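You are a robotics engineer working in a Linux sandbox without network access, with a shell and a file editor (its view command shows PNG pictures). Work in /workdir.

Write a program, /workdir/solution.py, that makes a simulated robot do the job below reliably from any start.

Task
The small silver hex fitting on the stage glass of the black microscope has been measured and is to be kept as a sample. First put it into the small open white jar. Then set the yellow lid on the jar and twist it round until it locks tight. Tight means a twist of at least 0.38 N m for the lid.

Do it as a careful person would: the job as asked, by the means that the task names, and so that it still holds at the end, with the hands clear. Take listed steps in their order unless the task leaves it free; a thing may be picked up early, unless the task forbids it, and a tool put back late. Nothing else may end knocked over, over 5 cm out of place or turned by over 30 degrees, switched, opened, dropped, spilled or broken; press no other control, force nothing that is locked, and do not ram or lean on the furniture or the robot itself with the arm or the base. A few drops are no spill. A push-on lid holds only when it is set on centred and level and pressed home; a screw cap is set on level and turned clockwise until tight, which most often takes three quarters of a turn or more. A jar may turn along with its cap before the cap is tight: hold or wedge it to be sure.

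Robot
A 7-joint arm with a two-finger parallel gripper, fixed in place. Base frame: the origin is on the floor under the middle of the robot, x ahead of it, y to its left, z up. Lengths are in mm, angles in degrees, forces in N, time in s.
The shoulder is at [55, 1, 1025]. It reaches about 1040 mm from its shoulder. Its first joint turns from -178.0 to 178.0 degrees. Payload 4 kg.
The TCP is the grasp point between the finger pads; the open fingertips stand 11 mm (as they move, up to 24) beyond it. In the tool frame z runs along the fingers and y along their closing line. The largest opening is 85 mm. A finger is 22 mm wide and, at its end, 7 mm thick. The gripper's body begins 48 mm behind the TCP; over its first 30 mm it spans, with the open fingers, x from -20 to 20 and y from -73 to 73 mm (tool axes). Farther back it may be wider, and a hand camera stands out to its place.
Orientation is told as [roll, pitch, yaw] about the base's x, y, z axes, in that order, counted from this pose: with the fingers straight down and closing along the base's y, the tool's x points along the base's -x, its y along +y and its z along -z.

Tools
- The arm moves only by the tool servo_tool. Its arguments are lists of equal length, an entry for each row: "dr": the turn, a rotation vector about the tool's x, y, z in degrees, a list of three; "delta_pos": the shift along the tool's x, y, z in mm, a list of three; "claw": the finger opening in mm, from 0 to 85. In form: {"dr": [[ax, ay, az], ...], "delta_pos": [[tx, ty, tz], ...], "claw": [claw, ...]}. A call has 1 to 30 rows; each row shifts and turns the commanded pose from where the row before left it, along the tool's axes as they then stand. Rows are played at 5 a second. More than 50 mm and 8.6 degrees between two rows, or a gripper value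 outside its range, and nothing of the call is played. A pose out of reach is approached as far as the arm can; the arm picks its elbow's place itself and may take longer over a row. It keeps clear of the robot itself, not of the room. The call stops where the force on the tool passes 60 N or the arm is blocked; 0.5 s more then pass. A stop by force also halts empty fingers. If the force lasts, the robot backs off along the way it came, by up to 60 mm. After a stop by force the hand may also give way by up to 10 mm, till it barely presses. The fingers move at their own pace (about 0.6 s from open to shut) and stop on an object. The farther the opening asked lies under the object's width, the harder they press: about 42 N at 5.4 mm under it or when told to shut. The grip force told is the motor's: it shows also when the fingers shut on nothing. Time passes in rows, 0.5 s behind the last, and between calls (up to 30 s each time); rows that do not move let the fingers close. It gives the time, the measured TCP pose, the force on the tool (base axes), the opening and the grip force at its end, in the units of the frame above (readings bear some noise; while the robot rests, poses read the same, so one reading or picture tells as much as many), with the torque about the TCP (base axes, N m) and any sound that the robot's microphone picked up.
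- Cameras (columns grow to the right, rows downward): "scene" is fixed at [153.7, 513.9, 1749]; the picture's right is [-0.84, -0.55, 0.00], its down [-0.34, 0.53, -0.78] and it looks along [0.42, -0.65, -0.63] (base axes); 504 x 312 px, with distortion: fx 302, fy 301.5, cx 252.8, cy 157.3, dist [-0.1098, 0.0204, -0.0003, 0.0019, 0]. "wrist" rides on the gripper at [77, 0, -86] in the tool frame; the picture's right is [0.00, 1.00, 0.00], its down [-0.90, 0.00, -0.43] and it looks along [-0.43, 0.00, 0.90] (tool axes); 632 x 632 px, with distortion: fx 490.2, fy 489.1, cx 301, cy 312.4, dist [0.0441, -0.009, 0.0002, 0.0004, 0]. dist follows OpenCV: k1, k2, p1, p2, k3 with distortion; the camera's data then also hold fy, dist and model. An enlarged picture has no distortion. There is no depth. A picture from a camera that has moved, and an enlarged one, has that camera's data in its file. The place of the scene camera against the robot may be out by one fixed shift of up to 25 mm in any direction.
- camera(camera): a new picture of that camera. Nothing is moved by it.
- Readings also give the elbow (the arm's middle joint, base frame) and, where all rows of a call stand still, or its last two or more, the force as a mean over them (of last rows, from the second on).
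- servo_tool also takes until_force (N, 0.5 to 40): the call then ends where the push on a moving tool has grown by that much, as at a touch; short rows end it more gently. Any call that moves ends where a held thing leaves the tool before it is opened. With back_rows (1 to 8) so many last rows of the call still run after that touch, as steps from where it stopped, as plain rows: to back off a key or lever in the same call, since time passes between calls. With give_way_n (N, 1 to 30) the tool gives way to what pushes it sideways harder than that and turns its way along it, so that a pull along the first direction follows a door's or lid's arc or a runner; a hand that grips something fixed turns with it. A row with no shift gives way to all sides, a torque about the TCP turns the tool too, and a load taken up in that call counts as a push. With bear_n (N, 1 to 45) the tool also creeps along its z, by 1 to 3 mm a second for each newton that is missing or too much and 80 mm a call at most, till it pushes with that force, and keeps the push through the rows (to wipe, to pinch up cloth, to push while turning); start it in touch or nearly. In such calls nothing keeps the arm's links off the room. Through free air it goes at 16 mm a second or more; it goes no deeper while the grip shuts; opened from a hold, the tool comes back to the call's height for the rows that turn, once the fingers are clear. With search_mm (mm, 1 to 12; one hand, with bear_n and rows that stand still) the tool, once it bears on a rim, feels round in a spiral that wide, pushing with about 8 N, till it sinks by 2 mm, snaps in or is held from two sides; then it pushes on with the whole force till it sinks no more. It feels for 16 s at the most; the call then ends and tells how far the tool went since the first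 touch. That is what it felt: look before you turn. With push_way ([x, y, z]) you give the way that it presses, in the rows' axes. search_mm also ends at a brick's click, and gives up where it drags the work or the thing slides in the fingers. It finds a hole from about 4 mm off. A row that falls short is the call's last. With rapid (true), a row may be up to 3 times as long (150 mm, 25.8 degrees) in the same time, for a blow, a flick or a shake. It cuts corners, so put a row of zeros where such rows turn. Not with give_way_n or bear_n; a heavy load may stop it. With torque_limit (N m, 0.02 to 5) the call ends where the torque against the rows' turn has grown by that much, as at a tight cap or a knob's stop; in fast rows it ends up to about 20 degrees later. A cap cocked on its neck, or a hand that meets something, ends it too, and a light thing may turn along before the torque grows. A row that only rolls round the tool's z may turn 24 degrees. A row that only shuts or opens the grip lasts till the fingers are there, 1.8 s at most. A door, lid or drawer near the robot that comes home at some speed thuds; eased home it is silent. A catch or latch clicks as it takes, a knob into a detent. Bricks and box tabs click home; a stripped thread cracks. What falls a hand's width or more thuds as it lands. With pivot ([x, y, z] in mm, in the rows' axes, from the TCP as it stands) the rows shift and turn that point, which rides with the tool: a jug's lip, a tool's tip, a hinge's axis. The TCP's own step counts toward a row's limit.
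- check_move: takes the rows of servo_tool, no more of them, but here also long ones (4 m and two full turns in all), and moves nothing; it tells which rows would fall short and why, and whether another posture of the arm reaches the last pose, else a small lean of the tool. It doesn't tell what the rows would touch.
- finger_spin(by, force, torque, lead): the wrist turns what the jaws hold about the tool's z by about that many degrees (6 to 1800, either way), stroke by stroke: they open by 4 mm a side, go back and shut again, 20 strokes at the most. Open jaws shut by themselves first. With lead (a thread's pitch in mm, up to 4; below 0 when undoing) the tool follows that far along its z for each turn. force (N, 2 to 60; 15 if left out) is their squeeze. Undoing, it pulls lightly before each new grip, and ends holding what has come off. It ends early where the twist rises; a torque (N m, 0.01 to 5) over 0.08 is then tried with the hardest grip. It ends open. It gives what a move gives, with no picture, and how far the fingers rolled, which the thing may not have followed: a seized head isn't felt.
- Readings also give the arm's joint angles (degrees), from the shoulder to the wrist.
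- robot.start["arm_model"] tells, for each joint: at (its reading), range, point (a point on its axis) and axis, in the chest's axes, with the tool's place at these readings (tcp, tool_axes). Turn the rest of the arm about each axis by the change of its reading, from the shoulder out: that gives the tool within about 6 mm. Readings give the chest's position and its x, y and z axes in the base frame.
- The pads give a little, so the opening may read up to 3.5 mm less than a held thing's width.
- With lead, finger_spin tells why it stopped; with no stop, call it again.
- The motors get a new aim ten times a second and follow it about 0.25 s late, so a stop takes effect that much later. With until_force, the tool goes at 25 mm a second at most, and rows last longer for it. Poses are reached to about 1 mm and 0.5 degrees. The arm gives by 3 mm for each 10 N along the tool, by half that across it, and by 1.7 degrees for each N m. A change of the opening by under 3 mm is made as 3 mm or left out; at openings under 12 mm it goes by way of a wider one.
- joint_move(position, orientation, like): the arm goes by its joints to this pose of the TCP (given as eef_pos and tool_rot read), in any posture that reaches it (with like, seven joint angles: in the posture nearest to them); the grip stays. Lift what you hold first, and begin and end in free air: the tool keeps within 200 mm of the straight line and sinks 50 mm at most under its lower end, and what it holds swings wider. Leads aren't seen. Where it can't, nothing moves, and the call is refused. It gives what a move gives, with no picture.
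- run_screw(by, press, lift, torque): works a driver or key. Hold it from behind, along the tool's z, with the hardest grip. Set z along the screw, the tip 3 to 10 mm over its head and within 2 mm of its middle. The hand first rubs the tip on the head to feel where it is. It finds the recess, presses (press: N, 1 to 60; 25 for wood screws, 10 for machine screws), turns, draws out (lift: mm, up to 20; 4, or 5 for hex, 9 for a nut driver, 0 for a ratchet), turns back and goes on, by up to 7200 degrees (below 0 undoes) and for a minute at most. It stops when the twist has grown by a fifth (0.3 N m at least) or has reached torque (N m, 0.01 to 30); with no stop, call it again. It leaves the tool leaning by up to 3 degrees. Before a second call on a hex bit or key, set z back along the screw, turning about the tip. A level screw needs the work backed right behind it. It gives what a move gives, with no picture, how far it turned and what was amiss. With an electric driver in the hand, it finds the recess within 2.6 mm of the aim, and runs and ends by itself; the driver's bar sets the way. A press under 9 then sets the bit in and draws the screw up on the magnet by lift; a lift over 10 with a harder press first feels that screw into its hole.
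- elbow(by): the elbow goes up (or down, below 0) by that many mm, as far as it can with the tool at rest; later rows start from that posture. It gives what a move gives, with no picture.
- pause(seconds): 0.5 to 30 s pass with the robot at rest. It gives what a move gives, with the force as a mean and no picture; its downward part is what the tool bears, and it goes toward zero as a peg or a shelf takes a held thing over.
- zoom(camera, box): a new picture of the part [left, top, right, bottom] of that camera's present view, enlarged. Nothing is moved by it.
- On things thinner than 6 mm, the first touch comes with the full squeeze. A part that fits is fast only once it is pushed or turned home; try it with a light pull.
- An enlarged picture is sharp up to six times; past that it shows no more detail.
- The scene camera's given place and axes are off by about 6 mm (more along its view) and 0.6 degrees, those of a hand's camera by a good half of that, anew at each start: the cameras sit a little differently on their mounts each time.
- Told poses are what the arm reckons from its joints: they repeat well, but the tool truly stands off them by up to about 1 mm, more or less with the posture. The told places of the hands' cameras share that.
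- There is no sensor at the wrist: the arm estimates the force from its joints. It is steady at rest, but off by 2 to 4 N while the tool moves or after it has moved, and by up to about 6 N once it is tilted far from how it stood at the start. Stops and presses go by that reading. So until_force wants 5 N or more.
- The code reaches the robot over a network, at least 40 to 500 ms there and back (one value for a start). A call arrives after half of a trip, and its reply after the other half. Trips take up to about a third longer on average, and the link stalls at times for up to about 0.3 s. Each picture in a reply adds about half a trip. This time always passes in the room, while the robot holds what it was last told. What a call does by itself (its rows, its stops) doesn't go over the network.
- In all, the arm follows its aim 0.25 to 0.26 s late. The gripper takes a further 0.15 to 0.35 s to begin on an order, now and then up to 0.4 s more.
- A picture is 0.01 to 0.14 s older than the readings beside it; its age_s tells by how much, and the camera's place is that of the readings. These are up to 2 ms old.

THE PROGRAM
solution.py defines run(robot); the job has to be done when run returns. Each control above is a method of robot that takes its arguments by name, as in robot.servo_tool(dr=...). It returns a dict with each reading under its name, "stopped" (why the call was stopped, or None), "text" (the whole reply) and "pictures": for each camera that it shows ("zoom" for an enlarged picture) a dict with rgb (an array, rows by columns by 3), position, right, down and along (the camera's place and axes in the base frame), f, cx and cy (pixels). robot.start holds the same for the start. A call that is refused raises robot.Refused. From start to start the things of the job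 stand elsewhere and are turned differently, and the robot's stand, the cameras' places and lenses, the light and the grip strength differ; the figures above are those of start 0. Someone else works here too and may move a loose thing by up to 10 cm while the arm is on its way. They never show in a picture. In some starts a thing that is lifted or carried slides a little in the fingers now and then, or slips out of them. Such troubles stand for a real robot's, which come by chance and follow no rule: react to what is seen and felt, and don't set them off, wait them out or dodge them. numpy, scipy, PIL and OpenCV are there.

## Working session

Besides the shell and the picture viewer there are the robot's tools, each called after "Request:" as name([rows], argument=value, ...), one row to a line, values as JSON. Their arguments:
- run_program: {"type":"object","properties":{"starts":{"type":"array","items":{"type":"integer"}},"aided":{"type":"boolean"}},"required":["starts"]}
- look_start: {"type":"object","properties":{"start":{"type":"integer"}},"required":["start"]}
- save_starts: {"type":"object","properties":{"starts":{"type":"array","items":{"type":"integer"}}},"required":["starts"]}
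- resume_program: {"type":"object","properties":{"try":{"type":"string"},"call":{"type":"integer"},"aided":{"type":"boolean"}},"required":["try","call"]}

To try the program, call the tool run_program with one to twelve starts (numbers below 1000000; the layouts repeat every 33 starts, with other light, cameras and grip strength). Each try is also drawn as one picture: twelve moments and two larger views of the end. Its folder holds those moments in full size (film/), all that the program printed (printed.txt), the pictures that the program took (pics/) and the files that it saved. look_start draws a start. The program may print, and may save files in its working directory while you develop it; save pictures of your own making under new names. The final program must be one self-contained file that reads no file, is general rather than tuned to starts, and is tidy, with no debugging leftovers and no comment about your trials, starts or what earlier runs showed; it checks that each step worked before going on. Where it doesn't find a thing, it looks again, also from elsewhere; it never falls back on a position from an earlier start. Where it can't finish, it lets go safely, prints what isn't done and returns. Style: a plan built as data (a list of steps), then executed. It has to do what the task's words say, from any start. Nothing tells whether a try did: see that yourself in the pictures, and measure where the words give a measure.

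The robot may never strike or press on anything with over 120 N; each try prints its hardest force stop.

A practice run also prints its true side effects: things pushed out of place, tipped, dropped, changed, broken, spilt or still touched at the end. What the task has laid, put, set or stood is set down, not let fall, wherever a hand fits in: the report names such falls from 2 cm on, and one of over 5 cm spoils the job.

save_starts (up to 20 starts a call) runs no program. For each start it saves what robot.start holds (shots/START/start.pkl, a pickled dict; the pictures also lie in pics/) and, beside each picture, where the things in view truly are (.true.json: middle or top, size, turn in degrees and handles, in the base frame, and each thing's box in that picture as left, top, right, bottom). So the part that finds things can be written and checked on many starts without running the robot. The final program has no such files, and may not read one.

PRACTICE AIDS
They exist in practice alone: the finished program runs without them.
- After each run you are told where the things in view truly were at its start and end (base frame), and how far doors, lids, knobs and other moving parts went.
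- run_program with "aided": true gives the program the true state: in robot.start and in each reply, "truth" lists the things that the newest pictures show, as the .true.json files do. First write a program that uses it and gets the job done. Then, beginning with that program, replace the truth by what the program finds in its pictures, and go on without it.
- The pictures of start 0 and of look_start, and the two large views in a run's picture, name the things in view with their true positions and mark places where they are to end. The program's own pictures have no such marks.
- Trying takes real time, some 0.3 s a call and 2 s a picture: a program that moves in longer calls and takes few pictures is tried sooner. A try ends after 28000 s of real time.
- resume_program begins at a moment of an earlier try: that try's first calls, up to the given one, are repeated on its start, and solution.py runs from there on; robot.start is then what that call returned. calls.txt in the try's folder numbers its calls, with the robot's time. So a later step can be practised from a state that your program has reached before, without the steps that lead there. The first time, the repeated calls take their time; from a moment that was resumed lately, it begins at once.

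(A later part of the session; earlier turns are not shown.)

```bash
cd /workdir; wc -l src/*.py; cat src/d_job.py
```

```text
  273 src/a_geom.py
  154 src/b_arm.py
  368 src/c_view.py
  754 src/d_job.py
 1549 total


def hand_at(point, heading, tilt, beyond=14.0):
    """The pose that has this point between the fingers, so far beyond the TCP."""
    R = tool(heading, tilt)
    return Pose(point - beyond * R[:, 2], R)


def drawn_back(pose, back, up=0.0):
    return shifted(pose, UP * up - toward(heading_of(pose.R)) * back)


def withdrawn(pose, back, up=0.0):
    return shifted(pose, UP * up - pose.R[:, 2] * back)


def lowest(pose, opening):
    """The height of the hand's lowest point."""
    return (pose.p + hand_points(opening) @ pose.R.T)[:, 2].min()


def is_lying(fitting):
    return abs(fitting.R[2, 2]) < 0.7


class Rover:
    """Gets the hand about the microscope, and looks."""

    def __init__(self, robot):
        self.robot, self.arm = robot, Arm(robot)
        self.kinematics = self.arm.kinematics
        self.site = self.jar = self.held = None
        self.mount, self.searches, self.refused = np.zeros(6), Counter(), []

    def look(self):
        self.arm.rest()
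        return View(self.robot.camera(camera="wrist")["pictures"]["wrist"], self.arm.pose, self.arm.gap, self.mount)

    def azimuth(self, point):
        return bearing(point - self.kinematics.shoulder)

    def gaps(self, poses, opening, floor, things=(), postures=None):
        """The rows of gaps round the hand at these poses, and one for the arm."""
        postures = map(self.kinematics.posture, poses) if postures is None else postures
        arm = self.site.distance(np.array([self.kinematics.links(joints) for joints in postures])).min(1) - ARM_R
        return np.vstack([self.site.clearance(poses, opening, floor, things), arm])

    def merit(self, poses, opening, floor=0.0, things=()):
        """Up to 1 where these poses are easy for the arm and leave room round it; below 0 where they fail."""
        ease = min(map(self.kinematics.ease, poses))
        return ease if ease < 0 else min(ease, (self.gaps(poses, opening, floor, things).min() - 3) / 17)

    def best(self, plans, opening, floor=0.0, things=()):
        """The best of these plans, each a cost and a list of poses."""
        rated = [(self.merit(poses, opening, floor, things), cost, poses) for cost, poses in plans]
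        rated = [(merit - cost, poses) for merit, cost, poses in rated if merit > 0]
        if not rated:
            raise Setback("there is no room for the hand")
        return max(rated, key=lambda plan: plan[0])[1]

    def vantage(self, target, distance, aside, tilt):
        """A pose that aims the camera at the target, from about this side and tilt."""
        plans = []
        for turn, lean in itertools.product(range(-60, 61, 15), range(-20, 41, 10)):
            R = tool(self.azimuth(target) + aside + turn, tilt + lean)
            pose = Pose(target - R @ (CAMERA + distance * CAMERA_AIM), R)
            plans.append((0.004 * abs(turn) + 0.012 * abs(lean), [pose]))
        return self.best(plans, 85, CLUTTER_Z + 15)[0]

    def hub(self, azimuth, tilt):
        """A pose near the robot and high up, clear of the mast, and of the microscope wherever that stands."""
        wrist, R = at(self.kinematics.shoulder + toward(max(azimuth, -10)) * 100, 1450), tool(azimuth, tilt)
        return Pose(wrist + self.kinematics.hand_length * R[:, 2], R)

    def is_clear(self, poses, postures):
        """Whether the arm has room on this way; near its ends, about as much as there will do."""
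        jar = [] if self.jar is None else [self.jar + UP * 15 * bool(self.held)]
        gaps = self.gaps(poses, self.arm.opening, CLUTTER_Z, jar, postures)
        gone = np.cumsum([0] + [np.linalg.norm(b.p - a.p) for a, b in zip(poses, poses[1:])])
        enough = np.minimum(gaps[:, :1] + 0.08 * gone, gaps[:, -1:] + 0.08 * (gone[-1] - gone))
        return np.all(gaps > np.minimum(25, enough - 3))

    def can_swing(self, start, end):
        """Whether turning the joints evenly takes the arm on a clear way, and not one that the robot has refused."""
        postures = np.linspace(start, end, 20 + int(abs(end - start).max() / 8))
        return (not any(np.allclose((start, end), way, atol=8) for way in self.refused)
                and self.is_clear([self.kinematics.pose(joints) for joints in postures], postures))

    def can_move(self, start, end):
        """Whether the straight way between two poses is clear, and easy for the arm."""
        path = [start] + between(start, end, 20, 7)
        postures = np.array([self.kinematics.posture(pose) for pose in path])
        return (min(map(self.kinematics.ease, path[1:])) > 0 and abs(np.diff(postures[:, 3:], axis=0)).max() < 25
                and self.is_clear(path, postures))

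    def waypoints(self, goal, tilts, places):
        """The present pose, poses in free air with these tilts at these places, and the goal."""
        ends = self.arm.pose, goal
        poses = [withdrawn(end, back, up) for end in ends for back, up in ((0, 70), (0, 200), (70, 0), (140, 50))]
        for place in itertools.starmap(self.site.point, itertools.product(*places)):
            poses += [Pose(place, tool(self.azimuth(place) + turn, tilt))
                      for tilt in tilts for turn in (-90, -45, 0, 60)]
        return [ends[0], *(pose for pose in poses if self.merit([pose], 85, CLUTTER_Z) > 0.15), goal]

    def route(self, poses, passable):
        """The cheapest way by some of these poses from the first to the last, or None; a load is kept back from the
        counter's edge."""
        joints = np.array([self.arm.joints] + [self.kinematics.posture(pose) for pose in poses[1:]])
        points = np.array([pose.p for pose in poses])
        costs = 40 + abs(joints[:, None] - joints).max(-1) + 0.3 * np.linalg.norm(points[:, None] - points, axis=-1)
        if self.held:
            costs += 3 * np.maximum(0, COUNTER_EDGE + 150 - self.site.local(points)[:, 0])
        chain = cheapest_chain(costs, lambda a, b: passable(poses[a], poses[b], joints[a], joints[b]))
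        return chain and [poses[k] for k in chain]

    def swing_to(self, goal):
        """Try to reach a pose by the joints; tells whether that worked."""
        poses = self.waypoints(goal, (10, 50), ((-340, -170, 0), (-40, 160, 340), (1070, 1240)))
        way = self.route(poses, lambda _, __, start, end: self.can_swing(start, end))
        for pose in way or ():
            start, end = self.arm.joints, self.kinematics.posture(pose)
            try:
                for joints in self.kinematics.stages(start, end)[:-1]:
                    self.arm.swing(self.kinematics.pose(joints), joints)
                self.arm.swing(pose)
            except self.robot.Refused:
                self.refused.append((start, end))
                return False
        return bool(way)

    def go(self, goal):
        """Bring the hand round the microscope to a pose in free air: by the joints if it is empty, else straight."""
        if self.held or not self.swing_to(goal):
            poses = self.waypoints(goal, (tilt_of(goal.R), 25), ((-220, -110, -30), (-40, 140, 310), (1070, 1205)))
            way = self.route(poses, lambda start, end, *_: self.can_move(start, end))
            if way is None:
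                raise Setback("there is no clear way for the arm")
            self.arm.move(*way)

    def seek(self, name, find, targets):
        """Look for a thing round one target after the other, and then round each from other sides."""
        if not self.held:
            self.arm.grip(85)
        self.searches[name] += 1
        as_held = tilt_of(self.arm.pose.R)
        for aside, target in itertools.product(np.roll((35, -80, -25), self.searches[name]), targets):
            tilt = as_held if self.held else 65 if target[2] >= GLASS_Z else 15
            try:
                self.go(self.vantage(target, 270, aside, tilt))
            except Setback:
                if self.held:
                    raise
                continue
            found = find(self.look(), target, 220)
            if found is not None:
                return found
        raise Setback(f"the {name} is not to be seen")


def find_loose_lid(view, near, reach):
    return find_lid(view, near, reach, COUNTER_Z + LID_H)


def find_capped_jar(view, near, reach):
    lid = find_lid(view, near, reach, CAPPED_Z)
    return None if lid is None else at(lid, RIM_Z)


class Job(Rover):
    """The steps of the job, and what is known of the things: None for one that has to be looked for."""

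    def __init__(self, robot):
        super().__init__(robot)
        self.lid = self.fitting = self.home = None
        self.last_seen = {}
        self.calibrated = self.carried = self.filled = self.capped = self.threaded = False
        self.firm_twists = 0

    @property
    def tight(self):
        return self.threaded and self.firm_twists >= 2

    # The workplace

    def find_microscope(self):
        self.arm.move(Pose(at(self.arm.pose.p, max(self.arm.pose.p[2], 1200)), self.arm.pose.R))
        shoulder = self.kinematics.shoulder
        for azimuth in (-15, -55, 25, 65, -95, -35, 5, 45):
            self.arm.swing(self.hub(azimuth, 65))
            first = find_glass(self.look(), shoulder)
            if not first:
                continue
            dip = np.degrees(np.arctan2(1410 - GLASS_Z, apart(first.origin, shoulder) - 330))
            self.arm.swing(self.hub(self.azimuth(first.origin), np.clip(108 - dip, 50, 75)))
            second = find_glass(self.look(), shoulder)
            if second and apart(first.origin, second.origin) < 60:
                self.site = second
                return
        raise Setback("the microscope is not to be seen")

    def survey_counter(self):
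        """Calibrate the wrist camera on the counter's grain, and note the jar and the lid if they show."""
        centre, views = self.site.point(*COUNTER_SPOTS[0], COUNTER_Z), []
        for distance, aside, tilt in ((390, 0, 50), (300, -60, 35), (260, 0, 0), (300, 60, 15), (300, -110, 10)):
            with contextlib.suppress(Setback):
                self.go(self.vantage(centre, distance, aside, tilt))
                views.append(self.look())
        mount = mount_error(views, centre)
        if mount is None:
            raise Setback("the views of the counter do not agree")
        self.mount, self.calibrated = mount, True
        for view in reversed(views):
            self.lid = find_loose_lid(view, centre, 280) if self.lid is None else self.lid
            self.jar = find_jar(view, centre, 280) if self.jar is None else self.jar

    def lose(self, name, place):
        """Note that a thing has to be looked for, first round this place."""
        self.last_seen[name] = self.site.below(place)
        setattr(self, name, None)

    def places_to_look(self, name, spots):
        first = [self.last_seen[name]] if name in self.last_seen else []
        return first + [self.site.point(x, y, COUNTER_Z) for x, y in spots]

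    def others(self, name):
        """Where the other loose things are."""
        things = {"jar": self.jar, "lid": None if self.capped else self.lid,
                  "fitting": None if self.filled or self.fitting is None else self.fitting.p}
        return [place for other, place in things.items() if other != name and place is not None]

    # Holding things

    def grasp_plan(self, point, heading, tilt, beyond=15.0, width=20):
        """The poses for taking a low thing at this point: looking from just behind, and hovering over the hold."""
        grasp, floor = hand_at(point, heading, tilt, beyond), self.site.below(point)[2]
        grasp = shifted(grasp, UP * max(0, floor + 1.5 - lowest(grasp, width), floor + 4 - lowest(grasp, 0)))
        return [withdrawn(grasp, 55), shifted(grasp, UP * HOVER)]

    def take(self, name, thing, narrowest, widest):
        """Shut the fingers on a thing with this pose; they push it to the middle between them."""
        opening = self.arm.claw
        self.arm.grip(0)
        if not narrowest < self.arm.gap < widest:
            self.arm.grip(opening)
            self.lose(name, thing.p)
            raise Setback(f"the fingers did not shut on the {name}")
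        across = self.arm.pose.R[:, 1]
        centred = shifted(thing, across * (across @ (self.arm.pose.p - thing.p)))
        self.held = Hold(name, self.arm.gap, self.arm.pose, centred)

    def hold(self, thing):
        self.held = self.held._replace(hand=self.arm.pose, thing=thing)

    def holds(self, name):
        return self.held is not None and self.held.name == name

    @property
    def thing(self):
        """The pose of what the hand holds."""
        return moved_with(self.arm.pose, self.held.hand, self.held.thing)

    def check_hold(self):
        if self.arm.gap < self.held.gap - 6:
            raise Setback(f"the {self.held.name} has slipped from the fingers")

    def release(self):
        self.arm.unload()
        self.arm.grip(min(85, self.held.gap + 15))
        self.held = None

    def put_aside(self):
        """Set what the hand holds down on a bare part of the counter, turned so that it can be taken again."""
        name, thing, arm = self.held.name, self.thing, self.arm
        spots = [self.site.point(x, y, COUNTER_Z + 30) for x in range(-170, -40, 30) for y in range(290, 440, 35)]
        spot = max(spots, key=lambda spot: min([130] + [apart(spot, other) for other in self.others(name)])
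                   - 0.05 * apart(spot, thing.p))
        plans = []
        for turn in range(-180, 180, 20):
            down, laid = (spun(shifted(pose, spot - thing.p), spot, turn) for pose in (arm.pose, thing))
            again = next(self.fitting_plans(laid))[1] if is_lying(laid) else []
            plans.append((0.002 * abs(turn), [shifted(down, UP * 70), down, *again]))
        above, down, *_ = self.best(plans, 62, things=self.others(name))
        self.go(above)
        arm.move(down)
        self.let_go()

    def let_go(self):
        """Lower what the hand holds until it rests, open the fingers and draw them clear."""
        self.arm.feel(-UP * (self.thing.p[2] - self.site.below(self.thing.p)[2]))
        self.lose(self.held.name, self.thing.p)
        self.release()
        self.back_off()

    def back_off(self):
        arm = self.arm
        if self.site and self.gaps([arm.pose], arm.opening, CLUTTER_Z).min() < 15:
            away = shifted(arm.pose, UP * 30) if self.held else withdrawn(arm.pose, 50, 10)
            arm.play(between(arm.pose, away, 10, 7), until_force=15)

    def recover(self):
        """After a setback: ease the hand, note what it has lost, and get it clear."""
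        self.arm.unload()
        self.arm.play([self.arm.pose] * 5)
        if self.held and self.arm.gap < self.held.gap - 6:
            if self.jar is not None:
                self.lose("jar", self.jar)
            self.lose(self.held.name, self.thing.p)
            self.held = None
        if self.holds("jar"):
< truncated lines 316-457 >
...  for turn in range(-150, 151, 15):
            pose = Pose(at(self.jar, CAP_GRIP_Z), tool(self.azimuth(self.jar) + turn))
            plans.append((0.002 * abs(turn), [drawn_back(pose, 45, 47), shifted(pose, UP * 27), pose]))
        self.arm.grip(62)
        self.go(self.best(plans, 62)[0])
        view = self.look()
        self.spot_jar(view)
        return view

    # The fitting

    def fitting_in(self, view, near, reach):
        """The fitting's pose in a view of the stage or the counter, or None."""
        if near[2] >= GLASS_Z:
            site = find_glass(view, self.kinematics.shoulder)
            if site and apart(site.origin, self.site.origin) < 30 and abs(wrap(site.yaw - self.site.yaw)) < 10:
                self.site = site
        places = self.site.open_places(near, reach, view.position)
        for other in self.others("fitting"):
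            places = places[np.linalg.norm(places + UP * 40 - other, axis=1) > 42]
        return pick_out_fitting(view, places)

    def locate_fitting(self):
        places = self.places_to_look("fitting", LANDING_SPOTS)
        gone = "fitting" in self.last_seen
        self.filled = gone and jar_is_filled(self.look_down_on_jar(), self.jar)
        if not self.filled:
            places.insert(int(gone), at(self.site.origin, GLASS_Z))
            self.fitting = self.seek("fitting", self.fitting_in, places)

    def fitting_plans(self, fitting):
        """Plans to take the fitting by one end, so that the other can be lowered into the jar."""
        if is_lying(fitting):
            axis = fitting.R[:, 2]
            for tilt in (-30, -35, -25, -40, -45):
                yield 0.01 * abs(tilt + 30), self.grasp_plan(fitting.p + axis * FITTING_GRIP, bearing(axis), tilt)
            return
        for aside, tilt in itertools.product(range(-130, 91, 5), (45, 52, 58, 62, 66, 70, 73)):
            cost = 0.002 * abs(aside + 50) + 0.2 * (aside > 0) + 0.01 * abs(tilt - 62)
            yield cost, self.grasp_plan(fitting.p + UP * FITTING_GRIP, self.azimuth(fitting.p) + aside, tilt)

    def shifting_plans(self, fitting):
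        """Plans to take the fitting anyhow by its middle."""
        for turn, tilt, beyond in itertools.product(range(0, 360, 15), range(0, 76, 15), (14, 21)):
            cost = 0.01 * abs(wrap(turn, 90)) + 0.003 * abs(tilt - 30) + 0.02 * beyond
            yield cost, self.grasp_plan(fitting.p, bearing(fitting.R[:, 2] + fitting.R[:, 0] / 99) + turn, tilt, beyond)

    def grasp_fitting(self, plans, opening):
        behind, hover = self.best(plans(self.fitting), opening, things=self.others("fitting"))
        self.arm.grip(opening)
        self.go(behind)
        seen = find_fitting(self.look(), self.site.below(self.fitting.p), 10)
        if seen is None or seen.R[:, 2] @ self.fitting.R[:, 2] < 0.9:
            self.lose("fitting", self.fitting.p)
            self.fitting = seen
            raise Setback("the fitting is not as it was")
        hover = min((poses[-1] for _, poses in plans(seen)),
                    key=lambda pose: np.linalg.norm(pose.p - hover.p) + np.linalg.norm(turn_between(pose.R, hover.R)))
        grasp = shifted(hover, -UP * HOVER)
        self.arm.move(withdrawn(grasp, 30), until_force=8)
        self.arm.settle(grasp, until_force=8)
        self.take("fitting", seen, 17, 36)
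        self.arm.move(hover)
        self.arm.move(withdrawn(self.arm.pose, 50))

    def can_take_fitting(self):
        return any(self.merit(poses, 38, things=self.others("fitting")) > 0.05
                   for _, poses in self.fitting_plans(self.fitting))

    def shift_fitting(self):
        self.grasp_fitting(self.shifting_plans, 50)
        self.put_aside()

    def take_fitting(self):
        self.grasp_fitting(self.fitting_plans, 38)

    def bottle_fitting(self):
        """Lower the fitting into the mouth as far as the fingers can follow, and let it go."""
        arm = self.arm
        self.go(self.best(self.mouth_plans(90, 40), 22)[0])
        self.spot_jar(self.look())
        for beyond in (1, 4, -2):
            aim = self.jar + toward(heading_of(arm.pose.R)) * beyond + UP * (FITTING_H / 2 + 16)
            arm.settle(standing(arm.pose, self.thing, aim))
            if not jar_shows(self.look(), self.jar):
                raise Setback("the jar is not under the fitting")
            met_rim = arm.feel(UP * (RIM_Z + 2 - lowest(arm.pose, 20)))
            self.check_hold()
            if not met_rim:
                break
        else:
            arm.move(shifted(arm.pose, UP * 30))
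            self.put_aside()
            raise Setback("the fitting does not go through the jar's mouth")
        self.lose("fitting", self.thing.p)
        arm.grip(self.held.gap + 12)
        self.held = None
        arm.move(shifted(arm.pose, UP * 70), step=10)
        self.filled = jar_is_filled(self.look_down_on_jar(), self.jar)

    # The lid

    def locate_lid(self):
        self.lid = self.seek("lid", find_loose_lid, self.places_to_look("lid", COUNTER_SPOTS))

    def lid_plans(self):
        """Plans to take the lid: with the fingers straight down, or else leaning."""
        for turn, tilt in itertools.product(range(-180, 180, 15), (0, 20, 40)):
            cost = 0.002 * abs(turn) + 0.02 * tilt
            grasp = shifted(self.grasp_plan(self.lid, self.azimuth(self.lid) + turn, tilt, width=47)[1], -UP * HOVER)
            yield cost, [drawn_back(withdrawn(grasp, 75), 25), withdrawn(grasp, 35), grasp]

    def take_lid(self):
        sight, behind, grasp = self.best(self.lid_plans(), 62, things=self.others("lid"))
        self.arm.grip(62)
        self.go(sight)
        seen = find_loose_lid(self.look(), self.lid, 20)
        if seen is None or apart(seen, self.lid) > 15:
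            self.lose("lid", self.lid)
            raise Setback("the lid is not where it was")
        self.arm.move(shifted(behind, seen - self.lid))
        self.arm.settle(shifted(grasp, seen - self.lid), until_force=8)
        self.take("lid", Pose(seen, np.eye(3)), 43, 50)
        self.arm.move(withdrawn(self.arm.pose, 60, 5))

    def jar_comes_along(self):
        """Whether the lid in the hand is on the jar's neck: lifted and shifted, it then comes to stand as high."""
        arm = self.arm
        arm.move(shifted(arm.pose, UP * LIFT), drawn_back(arm.pose, 50, LIFT), until_force=10)
        if not arm.feel(-UP * (LIFT + 6)):
            return False
        self.jar, self.carried = at(self.thing.p, RIM_Z), True
        return True

    def set_lid_on(self):
        arm = self.arm
        self.go(self.best(self.mouth_plans(45, 43), 48)[0])
        view = self.look()
        self.check_hold()
        self.hold(find_held_lid(view, self.thing) or self.thing)
        self.spot_jar(view)
        arm.settle(standing(arm.pose, self.thing, self.jar + UP * (LID_H / 2 + 10)))
        touched = arm.feel(-UP * 27)
        if touched and self.thing.p[2] > RIM_Z + 2:
            arm.play([arm.pose] * 3, bear_n=10, search_mm=3)
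        self.check_hold()
        if not touched or self.thing.p[2] > RIM_Z + 2 and not self.jar_comes_along():
            raise Setback("the lid does not go over the jar's neck")
        self.capped, self.held = True, self.held._replace(name="jar")
        if tilt_of(arm.pose.R) > 5:
            self.release()
            arm.move(withdrawn(arm.pose, 60))

    def roll(self, degrees, **options):
        """Turn the tool clockwise about its own axis."""
        start, rows = self.arm.pose, int(abs(degrees) / 15) + 1
        return self.arm.play([Pose(start.p, start.R @ turned(UP * degrees * k / rows)) for k in range(1, rows + 1)],
                             **options)

    def run_lid_down(self):
        """Turn the lid, stroke by stroke, until the jar turns along with it."""
        arm, total = self.arm, 0
        if not self.held:
            self.look_down_on_jar()
            if not self.capped:
                raise Setback("the lid is not on the jar")
            arm.move(Pose(at(self.jar, 1005), arm.pose.R))
        while total < THREAD:
            if not self.held:
                self.roll(-np.clip(THREAD - total - 150 - arm.joints[6], 0, 160 - arm.joints[6]))
                arm.settle(Pose(at(self.jar, CAP_GRIP_Z), tool(heading_of(arm.pose.R))), until_force=8)
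                self.take("jar", Pose(self.jar, np.eye(3)), 43, 50)
            stroke = min(arm.joints[6] + 160, THREAD - total)
            self.roll(stroke, bear_n=THREAD_PUSH)
            total += stroke
            self.jar = at(arm.pose.p, RIM_Z)
            self.release()
        self.threaded, self.firm_twists = True, 0
        arm.move(shifted(arm.pose, UP * 70))

    def is_wedged(self):
        x, y, _ = self.site.local(self.jar)
        return abs(x - (BASE_FRONT - JAR_R)) < 7 and -20 < y - WEDGE_Y < 12

    def wedge_jar(self):
        """Stand the jar against the front of the microscope's base."""
        self.carry_jar([self.site.point(BASE_FRONT - JAR_R - 12, WEDGE_Y, RIM_Z)], JAR_TILTS)
        self.lower_jar()
        self.arm.move(shifted(self.arm.pose, UP * 4))
        if not self.arm.feel(self.site.axes[:, 0] * 24):
            raise Setback("the jar does not meet the base")
        self.set_jar_down()

    def edge_plans(self):
        """Plans to set the tips of the shut fingers on the lid's edge, where a push toward the base turns it."""
        heading = self.site.yaw - EDGE_SIDE
        edge = at(self.jar, CAPPED_Z) - toward(heading) * LID_R
        for roll in range(0, 61, 10):
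            R = tool(heading, EDGE_SLOPE) @ turned(UP * roll)
            middle = Pose(edge - R[:, 2] * FINGERTIP, R)
            first, last = (shifted(middle, toward(heading + 90) * way) for way in EDGE_STROKE)
            yield 0.01 * abs(roll - 40), [withdrawn(first, 60), last, first]

    def touch_edge(self):
        """Bring the shut fingers down on the lid's edge, and again farther in or out if the height of the touch
        shows that it is off the middle of their sloping tips; tells the force on the hand before the touch."""
        arm, touch = self.arm, self.best(self.edge_plans(), 0)[-1]
        arm.grip(0)
        for _ in range(4):
            arm.settle(shifted(touch, UP * 7), until_force=8)
            arm.rest()
            tare = arm.force
            arm.feel(-UP * 19)
            too_low = touch.p[2] - 1 - arm.pose.p[2]
            if abs(too_low) < 2:
                return tare
            touch = shifted(touch, toward(self.site.yaw - EDGE_SIDE) * 0.6 * too_low)
        raise Setback("the fingers did not meet the lid's edge")

    def twist(self, tare):
        """Press the jar by its lid's edge into the corner between the counter and the base, ever harder and off
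        centre, so that the lid turns; tells the twist that it bore in two readings."""
        arm, start, heading = self.arm, self.arm.pose.p, self.site.yaw + 90 - EDGE_SIDE
        goal, force, twists = self.site.axes @ unit(EDGE_FORCE), np.zeros(3), [0.0, 0.0]
        full = np.linalg.norm(EDGE_FORCE) - max(0, tare @ goal)
        while len(twists) < 14 and twists[-2] < TIGHT * 1.35:
            step = GIVE * (force - goal * min(full, np.linalg.norm(force) * 0.7 + 20))
            if arm.play(between(arm.pose, shifted(arm.pose, step), 4, 7)):
                raise Setback("the fingers do not stay on the lid's edge")
            force, way = arm.force - tare, EDGE_STROKE[0] + (arm.pose.p - start) @ toward(heading)
            twists = sorted(twists + [-force @ toward(heading - np.degrees(way / LID_R)) * LID_R / 1000])
            self.probe(*(force @ self.site.axes), np.linalg.norm(arm.force), -force @ toward(heading - np.degrees(way / LID_R)) * LID_R / 10, way)
            if way > EDGE_STROKE[1] or arm.pose.p[2] < start[2] - 2.5:
                break
        return twists[-2]

    def probe(self, *values):
        pass

    def tighten_lid(self):
        arm = self.arm
        arm.grip(60)
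        self.go(self.best(self.edge_plans(), 0)[0])
        self.spot_jar(self.look())
        if not self.is_wedged():
            raise Setback("the jar no longer stands against the base")
        twist = self.twist(self.touch_edge())
        print(f"The lid bore a twist of {twist:.2f} N m.")
        self.threaded = twist > TIGHT / 2
        self.firm_twists += twist > TIGHT * 1.1
        arm.unload()
        arm.move(withdrawn(arm.pose, 60))
        arm.grip(60)
        self.spot_jar(self.look())

    def is_home(self):
        return apart(self.jar, self.home) < 25

    def put_jar_back(self):
        """Stand the jar where it stood, by two holds if that is under the stage."""
        if self.site.local(self.jar)[1] < BEFORE_BASE:
            steps = [self.home + self.site.axes[:, 1] * out for out in range(0, 101, 10)]
            self.move_jar([place for place in steps if self.room_to_hold(place) > 0.4] or steps[-1:])
        if not self.is_home():
            self.move_jar([self.home])


Step = namedtuple("Step", "name action done")

PLAN = [
    Step("find the microscope", Job.find_microscope, lambda job: job.site is not None),
    Step("survey the counter", Job.survey_counter, lambda job: job.calibrated),
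    Step("find the jar", Job.locate_jar, lambda job: job.jar is not None),
    Step("find the lid", Job.locate_lid, lambda job: job.capped or job.lid is not None),
    Step("make room round the jar", Job.make_room, Job.has_room),
    Step("find the fitting", Job.locate_fitting, lambda job: job.filled or job.fitting is not None),
    Step("shift the fitting to where it can be taken", Job.shift_fitting,
         lambda job: job.filled or job.holds("fitting") or job.can_take_fitting()),
    Step("take the fitting", Job.take_fitting, lambda job: job.filled or job.holds("fitting")),
    Step("put the fitting into the jar", Job.bottle_fitting, lambda job: job.filled),
    Step("take the lid", Job.take_lid, lambda job: job.capped or job.holds("lid")),
    Step("set the lid on the jar", Job.set_lid_on, lambda job: job.capped),
    Step("run the lid down its thread", Job.run_lid_down, lambda job: job.threaded),
    Step("wedge the jar", Job.wedge_jar, lambda job: job.tight or job.is_wedged()),
    Step("twist the lid tight", Job.tighten_lid, lambda job: job.tight),
    Step("put the jar back", Job.put_jar_back, Job.is_home),
]


def run(robot):
    """Always take the first step whose result does not hold, so that what comes undone is done again."""
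    job, attempts = Job(robot), Counter()
    while step := next((step for step in PLAN if not step.done(job)), None):
        attempts[step] += 1
        if attempts[step] > ATTEMPTS:
            job.give_up()
            print("Not done: " + "; ".join(left.name for left in PLAN[PLAN.index(step):]) + ".")
            return
        try:
            step.action(job)
        except (Setback, robot.Refused) as setback:
            print(f"{step.name}: {setback}")
            job.recover()
    print("The fitting is in the jar and the lid is tight.")
```

```bash
cd /workdir; cat src/a_geom.py src/b_arm.py
```

```text
"""Put the hex fitting from the microscope's stage glass into the jar and screw the yellow lid on tight.

Lengths are in mm, angles in degrees and forces in N. Everything is found with the cameras. One hand cannot
hold the jar and turn the lid, so for the last twist the jar is wedged between the counter and the front of
the microscope's base, and afterwards it is put back where it stood.
"""
import contextlib
import functools
import itertools
from collections import Counter, namedtuple

import cv2
import numpy as np
from scipy.ndimage import gaussian_filter, map_coordinates
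from scipy.optimize import least_squares
from scipy.sparse.csgraph import dijkstra
from scipy.spatial.transform import Rotation

# The workplace and the things, heights above the floor.
COUNTER_Z = 914.0
CLUTTER_Z = COUNTER_Z + 65        # nothing loose on the counter is taller
GLASS_Z, GLASS_HALF = 1140.0, 75.0
BASE_FRONT = -140.0               # from the lens axis to the front of the microscope's base
COUNTER_EDGE = -264.0             # from the lens axis to the counter's front edge
JAR_R, NECK_R, MOUTH_R, RIM_Z = 28.0, 21.0, 18.0, COUNTER_Z + 58
LID_R, LID_H, CAPPED_Z = 23.5, 15.0, COUNTER_Z + 62
HEX_R, HEX_H, STUB_R, BORE_R, FITTING_H = 15.0, 11.7, 9.8, 4.7, 30.0
RESTS = {0: FITTING_H / 2, 99: 12.2, 180: FITTING_H / 2}      # how the fitting can rest: tilt, height of its middle
COUNTER_SPOTS = [(-110, 400), (-110, 620), (-140, 260), (90, 420), (-140, 820)]     # in the microscope's frame
LANDING_SPOTS = [(-110, 300), (-200, 80), (-110, 480), (60, 290), (-200, -130)]     # likewise

# The robot.
MAST, MAST_R = (-50.0, 185.0), 36.0           # the post behind the arm
ARM_R = 80.0
CAMERA, CAMERA_AIM = np.array([77.0, 0.0, -86.0]), np.array([-0.43, 0.0, 0.90])
FINGERTIP = 23.6                  # beyond the TCP when the fingers are shut
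GIVE = 0.4                        # about how far the arm gives, mm for each N

# How things are handled.
FITTING_GRIP = 13.0               # from the fitting's middle to where it is taken
HOVER = 5.0                       # how far a thing is lifted straight up before it is drawn away
CAP_GRIP_Z = COUNTER_Z + 69
JAR_GRIP_Z, LIFT = COUNTER_Z + 56.5, 12.0
JAR_TILTS = (30.0, 70.0, 50.0)    # of the hand that carries the jar; the flat ones reach under the stage
BEFORE_BASE, BESIDE_BASE = 180.0, 220.0
WEDGE_Y, LANE_X = 52.0, -206.0    # between the dial and the feed screw, and the free way there
BARE = (0.0, 420.0)               # up to here no cases lie beside the microscope
THREAD, THREAD_PUSH = 400.0, 14.0             # a turn and a push that run the lid down its thread
EDGE_SIDE = 64.0                  # where the fingers bear on the lid's edge, from straight opposite the base
EDGE_SLOPE = 40.0                 # how their tips slope there
EDGE_STROKE = (-2.5, 7.0)         # from where to where they drive the edge, along its tangent there
EDGE_FORCE = np.array([-33.0, 13.0, 40.0])    # on the hand at the end of a twist, in the microscope's frame
TIGHT = 0.38                      # N m
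ATTEMPTS = 12

# The microscope and its surroundings in its own frame: x toward the wall, y to the left.
BOXES = np.array([
    (-118, 118, -210, 210, 1080, 1140),       # stage
    (-124, 124, -124, 124, 1005, 1080),       # cross slide
    (-140, 295, -178, 178, 914, 1008),        # base
    (-216, -118, -92, -34, 1032, 1092),       # feed screw
    (-168, -137, 96, 126, 963, 993),          # lamp dial
    (35, 155, -48, 48, 1310, 1900),           # head
    (148, 285, -75, 75, 1005, 1900),          # column
    (-150, 330, -900, -215, 914, 1200),       # readout
    (60, 330, -900, -150, 1200, 1900),        # monitor
    (300, 900, -2000, 2000, 0, 3000),         # wall
], float)
POSTS = [(42.0, 1260.0, 1293.0), (35.0, 1290.0, 1900.0)]     # ring light and lens: radius, bottom, top

UP = np.array([0.0, 0.0, 1.0])
TOOL_AT_ZERO = np.diag([-1.0, 1.0, -1.0])
Pose = namedtuple("Pose", "p R")
Hold = namedtuple("Hold", "name gap hand thing")


class Setback(Exception):
    """A step did not work this time."""


def unit(v):
    return np.asarray(v, float) / np.linalg.norm(v)


def wrap(degrees, period=360.0):
    return (degrees + period / 2) % period - period / 2


def toward(heading):
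    return np.array([np.cos(np.radians(heading)), np.sin(np.radians(heading)), 0.0])


def bearing(v):
    return float(np.degrees(np.arctan2(v[1], v[0])))


def angle(cosine):
    return float(np.degrees(np.arccos(np.clip(cosine, -1, 1))))


def at(p, z):
    return np.array([p[0], p[1], z], float)


def at_level(places, z):
    flat = places.reshape(-1, 2)
    return np.column_stack([flat, np.full(len(flat), z)])


def apart(p, q):
    return float(np.hypot(p[0] - q[0], p[1] - q[1]))


def turned(degrees):
    """The matrix of a rotation vector."""
    return Rotation.from_rotvec(degrees, degrees=True).as_matrix()


def turn_between(R0, R1):
    """The rotation vector from R0 to R1 in the axes of R0."""
    return Rotation.from_matrix(R0.T @ R1).as_rotvec(degrees=True)


def tool(heading, tilt=0.0):
    """Tool axes with the fingers raised by tilt toward the heading, closing level, the camera on top."""
    ahead, s, c = toward(heading), np.sin(np.radians(tilt)), np.cos(np.radians(tilt))
    x, z = ahead * c + UP * s, ahead * s - UP * c
    return np.column_stack([x, np.cross(z, x), z])


def heading_of(R):
    return bearing(np.cross(UP, R[:, 1]))


def tilt_of(R):
    return angle(-R[2, 2])


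def shifted(pose, by):
    return Pose(pose.p + by, pose.R)


def between(a, b, step, degrees):
    """Evenly spaced poses on the straight way from a (left out) to b."""
    turn = turn_between(a.R, b.R)
    n = int(max(1, np.ceil(np.linalg.norm(b.p - a.p) / step), np.ceil(np.linalg.norm(turn) / degrees)))
    return [Pose(a.p + (b.p - a.p) * k / n, a.R @ turned(turn * k / n)) for k in range(1, n + 1)]


def moved_with(hand, then, thing):
    """Where a thing is that lay so when the hand, which has held it since, was at the pose then."""
    turn = hand.R @ then.R.T
    return Pose(hand.p + turn @ (thing.p - then.p), turn @ thing.R)


def standing(hand, thing, place):
    """The pose of the hand that stands the thing in it at this place: upright, or on its head if it is so now."""
    turn = Rotation.align_vectors([UP if thing.R[2, 2] > -0.7 else -UP], [thing.R[:, 2]])[0].as_matrix()
    return Pose(place + turn @ (hand.p - thing.p), turn @ hand.R)


def spun(pose, place, degrees):
    """The pose, turned about the vertical through this place."""
    turn = turned(UP * degrees)
    return Pose(place + turn @ (pose.p - place), turn @ pose.R)


def grid(centre, spans, steps):
    axes = [c + np.arange(-span, span + step / 2, step) for c, span, step in zip(centre, spans, steps)]
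    return np.stack(np.meshgrid(*axes, indexing="ij"), -1)


def circle(radius, n=48):
    a = np.linspace(0, 2 * np.pi, n, endpoint=False)
    return radius * np.column_stack([np.cos(a), np.sin(a), np.zeros(n)])


def cheapest_chain(costs, passable):
    """The cheapest chain of passable links from the first node to the last, without the first; or None."""
    passable = functools.cache(passable)
    while True:
        _, before = dijkstra(costs, indices=0, return_predecessors=True)
        chain = [len(costs) - 1]
        while before[chain[0]] >= 0:
            chain.insert(0, before[chain[0]])
        if len(chain) == 1:
            return None
        links = list(zip(chain, chain[1:]))
        blocked = next((link for link in links[-1:] + links if not passable(*link)), None)
        if blocked is None:
            return chain[1:]
        costs[blocked] = np.inf


def cheapest_picks(costs, changes):
    """One column for each row of costs, so that these and the costs of changing column are least; or None."""
    totals = [costs[0]]
    for row in costs[1:]:
        totals.append((totals[-1][:, None] + changes).min(0) + row)
    picks = [totals[-1].argmin()]
    for total in totals[-2::-1]:
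        picks.insert(0, (total + changes[:, picks[0]]).argmin())
    return picks if np.isfinite(totals[-1].min()) else None


def box_edges(*spans):
    axes = [np.linspace(lo, hi, int(abs(hi - lo) / 12) + 2) for lo, hi in spans]
    return [p for p in itertools.product(*axes) if sum(v in span for v, span in zip(p, spans)) >= 2]


def finger_parts(opening):
    """Points on the edges of each finger's pad and links, in the tool frame."""
    half, tip = opening / 2, 24 - opening ** 2 / 560
    parts = [((-11, 11), (half, half + 9), (tip - 40, tip)),
             ((-14, 14), (half + 3, half + 26), (tip - 62, tip - 36)),
             ((-18, 18), (half / 2 + 12, half / 2 + 52), (-80, tip - 62))]
    return [np.array(box_edges(*part)) * (1, side, 1) for part in parts for side in (-1, 1)]


@functools.cache
def hand_points(opening):
    """Points on the outside of the hand, its camera and the wrist, in the tool frame; with no opening, no fingers."""
    camera = [(x, y, z) for x, z in ((77, -115), (88, -109), (99, -103), (93, -93), (87, -84), (66, -95))
              for y in (-14, 0, 14)]
    housings = box_edges((-55, -32), (-20, 20), (-122, -85)) + box_edges((35, 81), (-51, 51), (-167, -140))
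    wrist = [circle(38 if z > -250 else 48, 16) + z * UP for z in range(-350, -70, 25)]
    return np.vstack([camera, housings] + wrist + (finger_parts(opening) if opening else []))


class Site:
    """The microscope's frame and the room that it leaves."""

    def __init__(self, centre, yaw):
        self.origin, self.yaw, self.axes = at(centre, 0), yaw, turned(UP * yaw)

    def local(self, points):
        return (points - self.origin) @ self.axes

    def point(self, x, y, z):
        return self.origin + self.axes @ (x, y, z)

    def below(self, point):
        """The place on the stage or the counter under a point."""
        x, y, z = self.local(point)
        return at(point, GLASS_Z if abs(x) < BOXES[0, 1] and abs(y) < BOXES[0, 3] and z >= GLASS_Z else COUNTER_Z)

    def distance(self, points):
        """How far each point is from the microscope and the mast."""
        p = self.local(points)
        out = np.maximum(BOXES[:, 0::2] - p[..., None, :], p[..., None, :] - BOXES[:, 1::2])
        gaps = [np.linalg.norm(np.maximum(out, 0), axis=-1).min(-1),
                np.linalg.norm(points[..., :2] - MAST, axis=-1) - MAST_R]
        r, z = np.hypot(p[..., 0], p[..., 1]), p[..., 2]
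        gaps += [np.hypot(np.maximum(r - radius, 0), z - np.clip(z, lo, hi)) for radius, lo, hi in POSTS]
        return np.min(gaps, axis=0)

    def open_places(self, near, reach, eye):
        """Places round near, on the stage or the counter as that is, where a small thing shows from this eye."""
        places = at_level(grid(near[:2], (reach, reach), (4, 4)), near[2])
        x, y, _ = self.local(places).T
        places = places[(abs(x) < BOXES[0, 1] - 12) & (abs(y) < BOXES[0, 3] - 12) if near[2] >= GLASS_Z
                        else x > COUNTER_EDGE + 15]
        gaps = self.distance(np.linspace(places + UP * 15, eye, 16))
        return places[(gaps[0] > 12) & (gaps.min(0) > 4)]

    def clearance(self, poses, opening, floor=0.0, things=()):
        """A row each for the microscope, a floor and these loose things: its gap to the hand at each pose."""
        points = np.array([pose.p + hand_points(opening) @ pose.R.T for pose in poses])
        gaps = [self.distance(points), points[..., 2] - floor]
        for thing in things:
            beside = np.linalg.norm((points - thing)[..., :2], axis=-1) - JAR_R
            gaps.append(np.hypot(np.maximum(beside, 0), np.maximum(points[..., 2] - thing[2] - 6, 0)))
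        return np.min(gaps, axis=2)


class Kinematics:
    """The arm's geometry, from the model that the robot tells."""

    def __init__(self, start):
        model, chest = start["arm_model"], np.array(start["chest position"])
        self.angles, self.limits = np.array(model["at"]), np.array(model["range"], float)
        self.points = np.array(model["point"]) + chest
        self.axes = np.array([unit(axis) for axis in model["axis"]])
        self.tcp = Pose(np.array(model["tcp"]) + chest, np.array(model["tool_axes"]).T)
        self.shoulder = at(self.points[0], self.points[1][2])
        self.upper_arm = float(np.linalg.norm(self.points[3] - self.points[1]))
        self.forearm = float(np.linalg.norm(self.points[5] - self.points[3]))
        self.hand_length = float((self.tcp.p - self.points[5]) @ self.tcp.R[:, 2])

    def pose(self, joints):
        R, shift = np.eye(3), np.zeros(3)
        for turn, point in zip(turned(self.axes * (joints - self.angles)[:, None]), self.points):
            shift, R = shift + R @ (point - turn @ point), R @ turn
        return Pose(R @ self.tcp.p + shift, R @ self.tcp.R)

    def wrist(self, pose):
        return pose.p - self.hand_length * pose.R[:, 2] - self.shoulder

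    def posture(self, pose):
        """The joint angles that reach the pose with the wrist bent forward and the elbow up, or aside from the mast."""
        wrist, upper, fore = self.wrist(pose), self.upper_arm, self.forearm
        reach, ahead = min(np.linalg.norm(wrist), upper + fore - 1), bearing(wrist)
        rise = angle((reach ** 2 + upper ** 2 - fore ** 2) / (2 * upper * reach))
        aside = turned(unit(wrist) * np.clip(1.5 * (ahead - 70), 0, 50))
        elbow = aside @ turned(toward(ahead - 90) * rise) @ unit(wrist) * upper
        swing = ahead + wrap(bearing(elbow) - ahead, 180)
        lean = np.degrees(np.arctan2(elbow @ toward(swing), elbow[2]))
        R = turned(UP * swing) @ turned((0, lean, 0))
        forearm = R.T @ unit(wrist - elbow)
        twist, bend = bearing(forearm), angle(forearm[2])
        hand = (R @ turned(UP * twist) @ turned((0, bend, 0))).T @ pose.R
        return np.array([swing, lean, -twist, bend, -bearing(hand[:, 2]), angle(hand[2, 2]), bearing(hand[2])])

    def stages(self, start, end):
        """Postures on the even way from start to end, so close that the tool keeps near straight lines between."""
        path = np.array([self.pose(joints).p for joints in np.linspace(start, end, 13)])
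        line = np.linspace(path[0], path[-1], 40)
        stray = np.linalg.norm(path[:, None] - line, axis=-1).min(1).max()
        if stray < 150 and path[:, 2].min() > line[:, 2].min() - 30:
            return [end]
        return self.stages(start, (start + end) / 2) + self.stages((start + end) / 2, end)

    def links(self, joints):
        """Points along the upper arm and the forearm."""
        R = turned(UP * joints[0]) @ turned((0, joints[1], 0))
        elbow = self.shoulder + self.upper_arm * R[:, 2]
        wrist = elbow + self.forearm * (R @ turned(-UP * joints[2]) @ turned((0, joints[3], 0)))[:, 2]
        return np.vstack([np.linspace(self.shoulder, elbow, 6), np.linspace(elbow, wrist, 9)])

    def ease(self, pose):
        """Up to 1 where the arm holds this pose freely; below 0 where it is stretched, folded or locked straight."""
        wrist, joints = self.wrist(pose), self.posture(pose)
        slack = self.upper_arm + self.forearm - np.linalg.norm(wrist)
        spare = np.minimum(joints - self.limits[:, 0], self.limits[:, 1] - joints).min()
        return min(1, (slack - 8) / 70, (np.hypot(*wrist[:2]) - 90) / 90, (joints[5] - 10) / 25, (spare - 3) / 12)


class Arm:
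    """Moves of the tool to poses in the base frame."""

    def __init__(self, robot):
        self.robot, self.reading, self.claw = robot, robot.start, 85.0
        self.kinematics = Kinematics(robot.start)

    @property
    def pose(self):
        turn = Rotation.from_euler("xyz", self.reading["tool_rot"], degrees=True).as_matrix()
        return Pose(np.array(self.reading["eef_pos"], float), turn @ TOOL_AT_ZERO)

    @property
    def joints(self):
        return np.array(self.reading["joint angles"], float)

    @property
    def force(self):
        return np.array(self.reading.get("mean force", self.reading["wrist_force"]), float)

    @property
    def torque(self):
        return np.array(self.reading["ft_torque"], float)

    @property
    def gap(self):
        return self.reading["finger_gap"]

    @property
    def opening(self):
        return max(1, round(self.gap))

    def rows(self, poses):
        pairs = list(zip([self.pose] + poses, poses))
        return {"dr": [turn_between(a.R, b.R).tolist() for a, b in pairs],
                "delta_pos": [(a.R.T @ (b.p - a.p)).tolist() for a, b in pairs],
                "claw": [float(self.claw)] * len(pairs)}

    def play(self, poses, **options):
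        """Play one row for each pose; tells why the arm stopped early, or None."""
        rows = self.rows(poses)
        for first in range(0, len(poses), 30):
            self.reading = self.robot.servo_tool(**{k: v[first:first + 30] for k, v in rows.items()}, **options)
            if self.reading["stopped"]:
                return self.reading["stopped"]
        return None

    def move(self, *goals, step=30.0, **options):
        """Go straight from goal to goal, with a halt after each long stretch; it is a setback not to arrive."""
        poses = []
        for a, b in zip((self.pose,) + goals, goals):
            poses += between(a, b, step, 7.0) + [b] * int(np.linalg.norm(b.p - a.p) > step)
        stopped = self.play(poses, **options)
        if not stopped and np.linalg.norm(self.pose.p - goals[-1].p) > 6:
            stopped = self.play(between(self.pose, goals[-1], step, 7.0), **options)
        if stopped or np.linalg.norm(self.pose.p - goals[-1].p) > 8:
            raise Setback(f"the arm did not get there ({stopped or 'out of reach'})")

    def settle(self, goal, **options):
        """Go to the goal, and once more if much error is left."""
        self.move(goal, **options)
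        if np.linalg.norm(self.pose.p - goal.p) > 1.2 or np.linalg.norm(turn_between(self.pose.R, goal.R)) > 1:
            self.move(goal, **options)

    def feel(self, by, force=6.0):
        """Creep along this shift; tells whether something was touched."""
        return bool(self.play(between(self.pose, shifted(self.pose, by), 2.0, 7.0), until_force=force))

    def grip(self, opening):
        if opening != self.claw:
            self.claw = opening
            self.play([self.pose])

    def rest(self):
        self.play([self.pose] * 2)

    def unload(self):
        """Give way to what the tool presses on, so that nothing springs when the fingers open."""
        for _ in range(3):
            if np.linalg.norm(self.force) > 6:
                self.play(between(self.pose, shifted(self.pose, self.force * GIVE), 4.0, 7.0))

    def swing(self, pose, joints=None):
        """Go by the joints to the pose, in this posture or the usual one."""
        joints = self.kinematics.posture(pose) if joints is None else joints
        angles = Rotation.from_matrix(pose.R @ TOOL_AT_ZERO).as_euler("xyz", degrees=True)
        self.reading = self.robot.joint_move(position=pose.p.tolist(), orientation=angles.tolist(),
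                                             like=joints.tolist())
        if self.reading["stopped"]:
            raise Setback(f"the arm did not get there ({self.reading['stopped']})")
```

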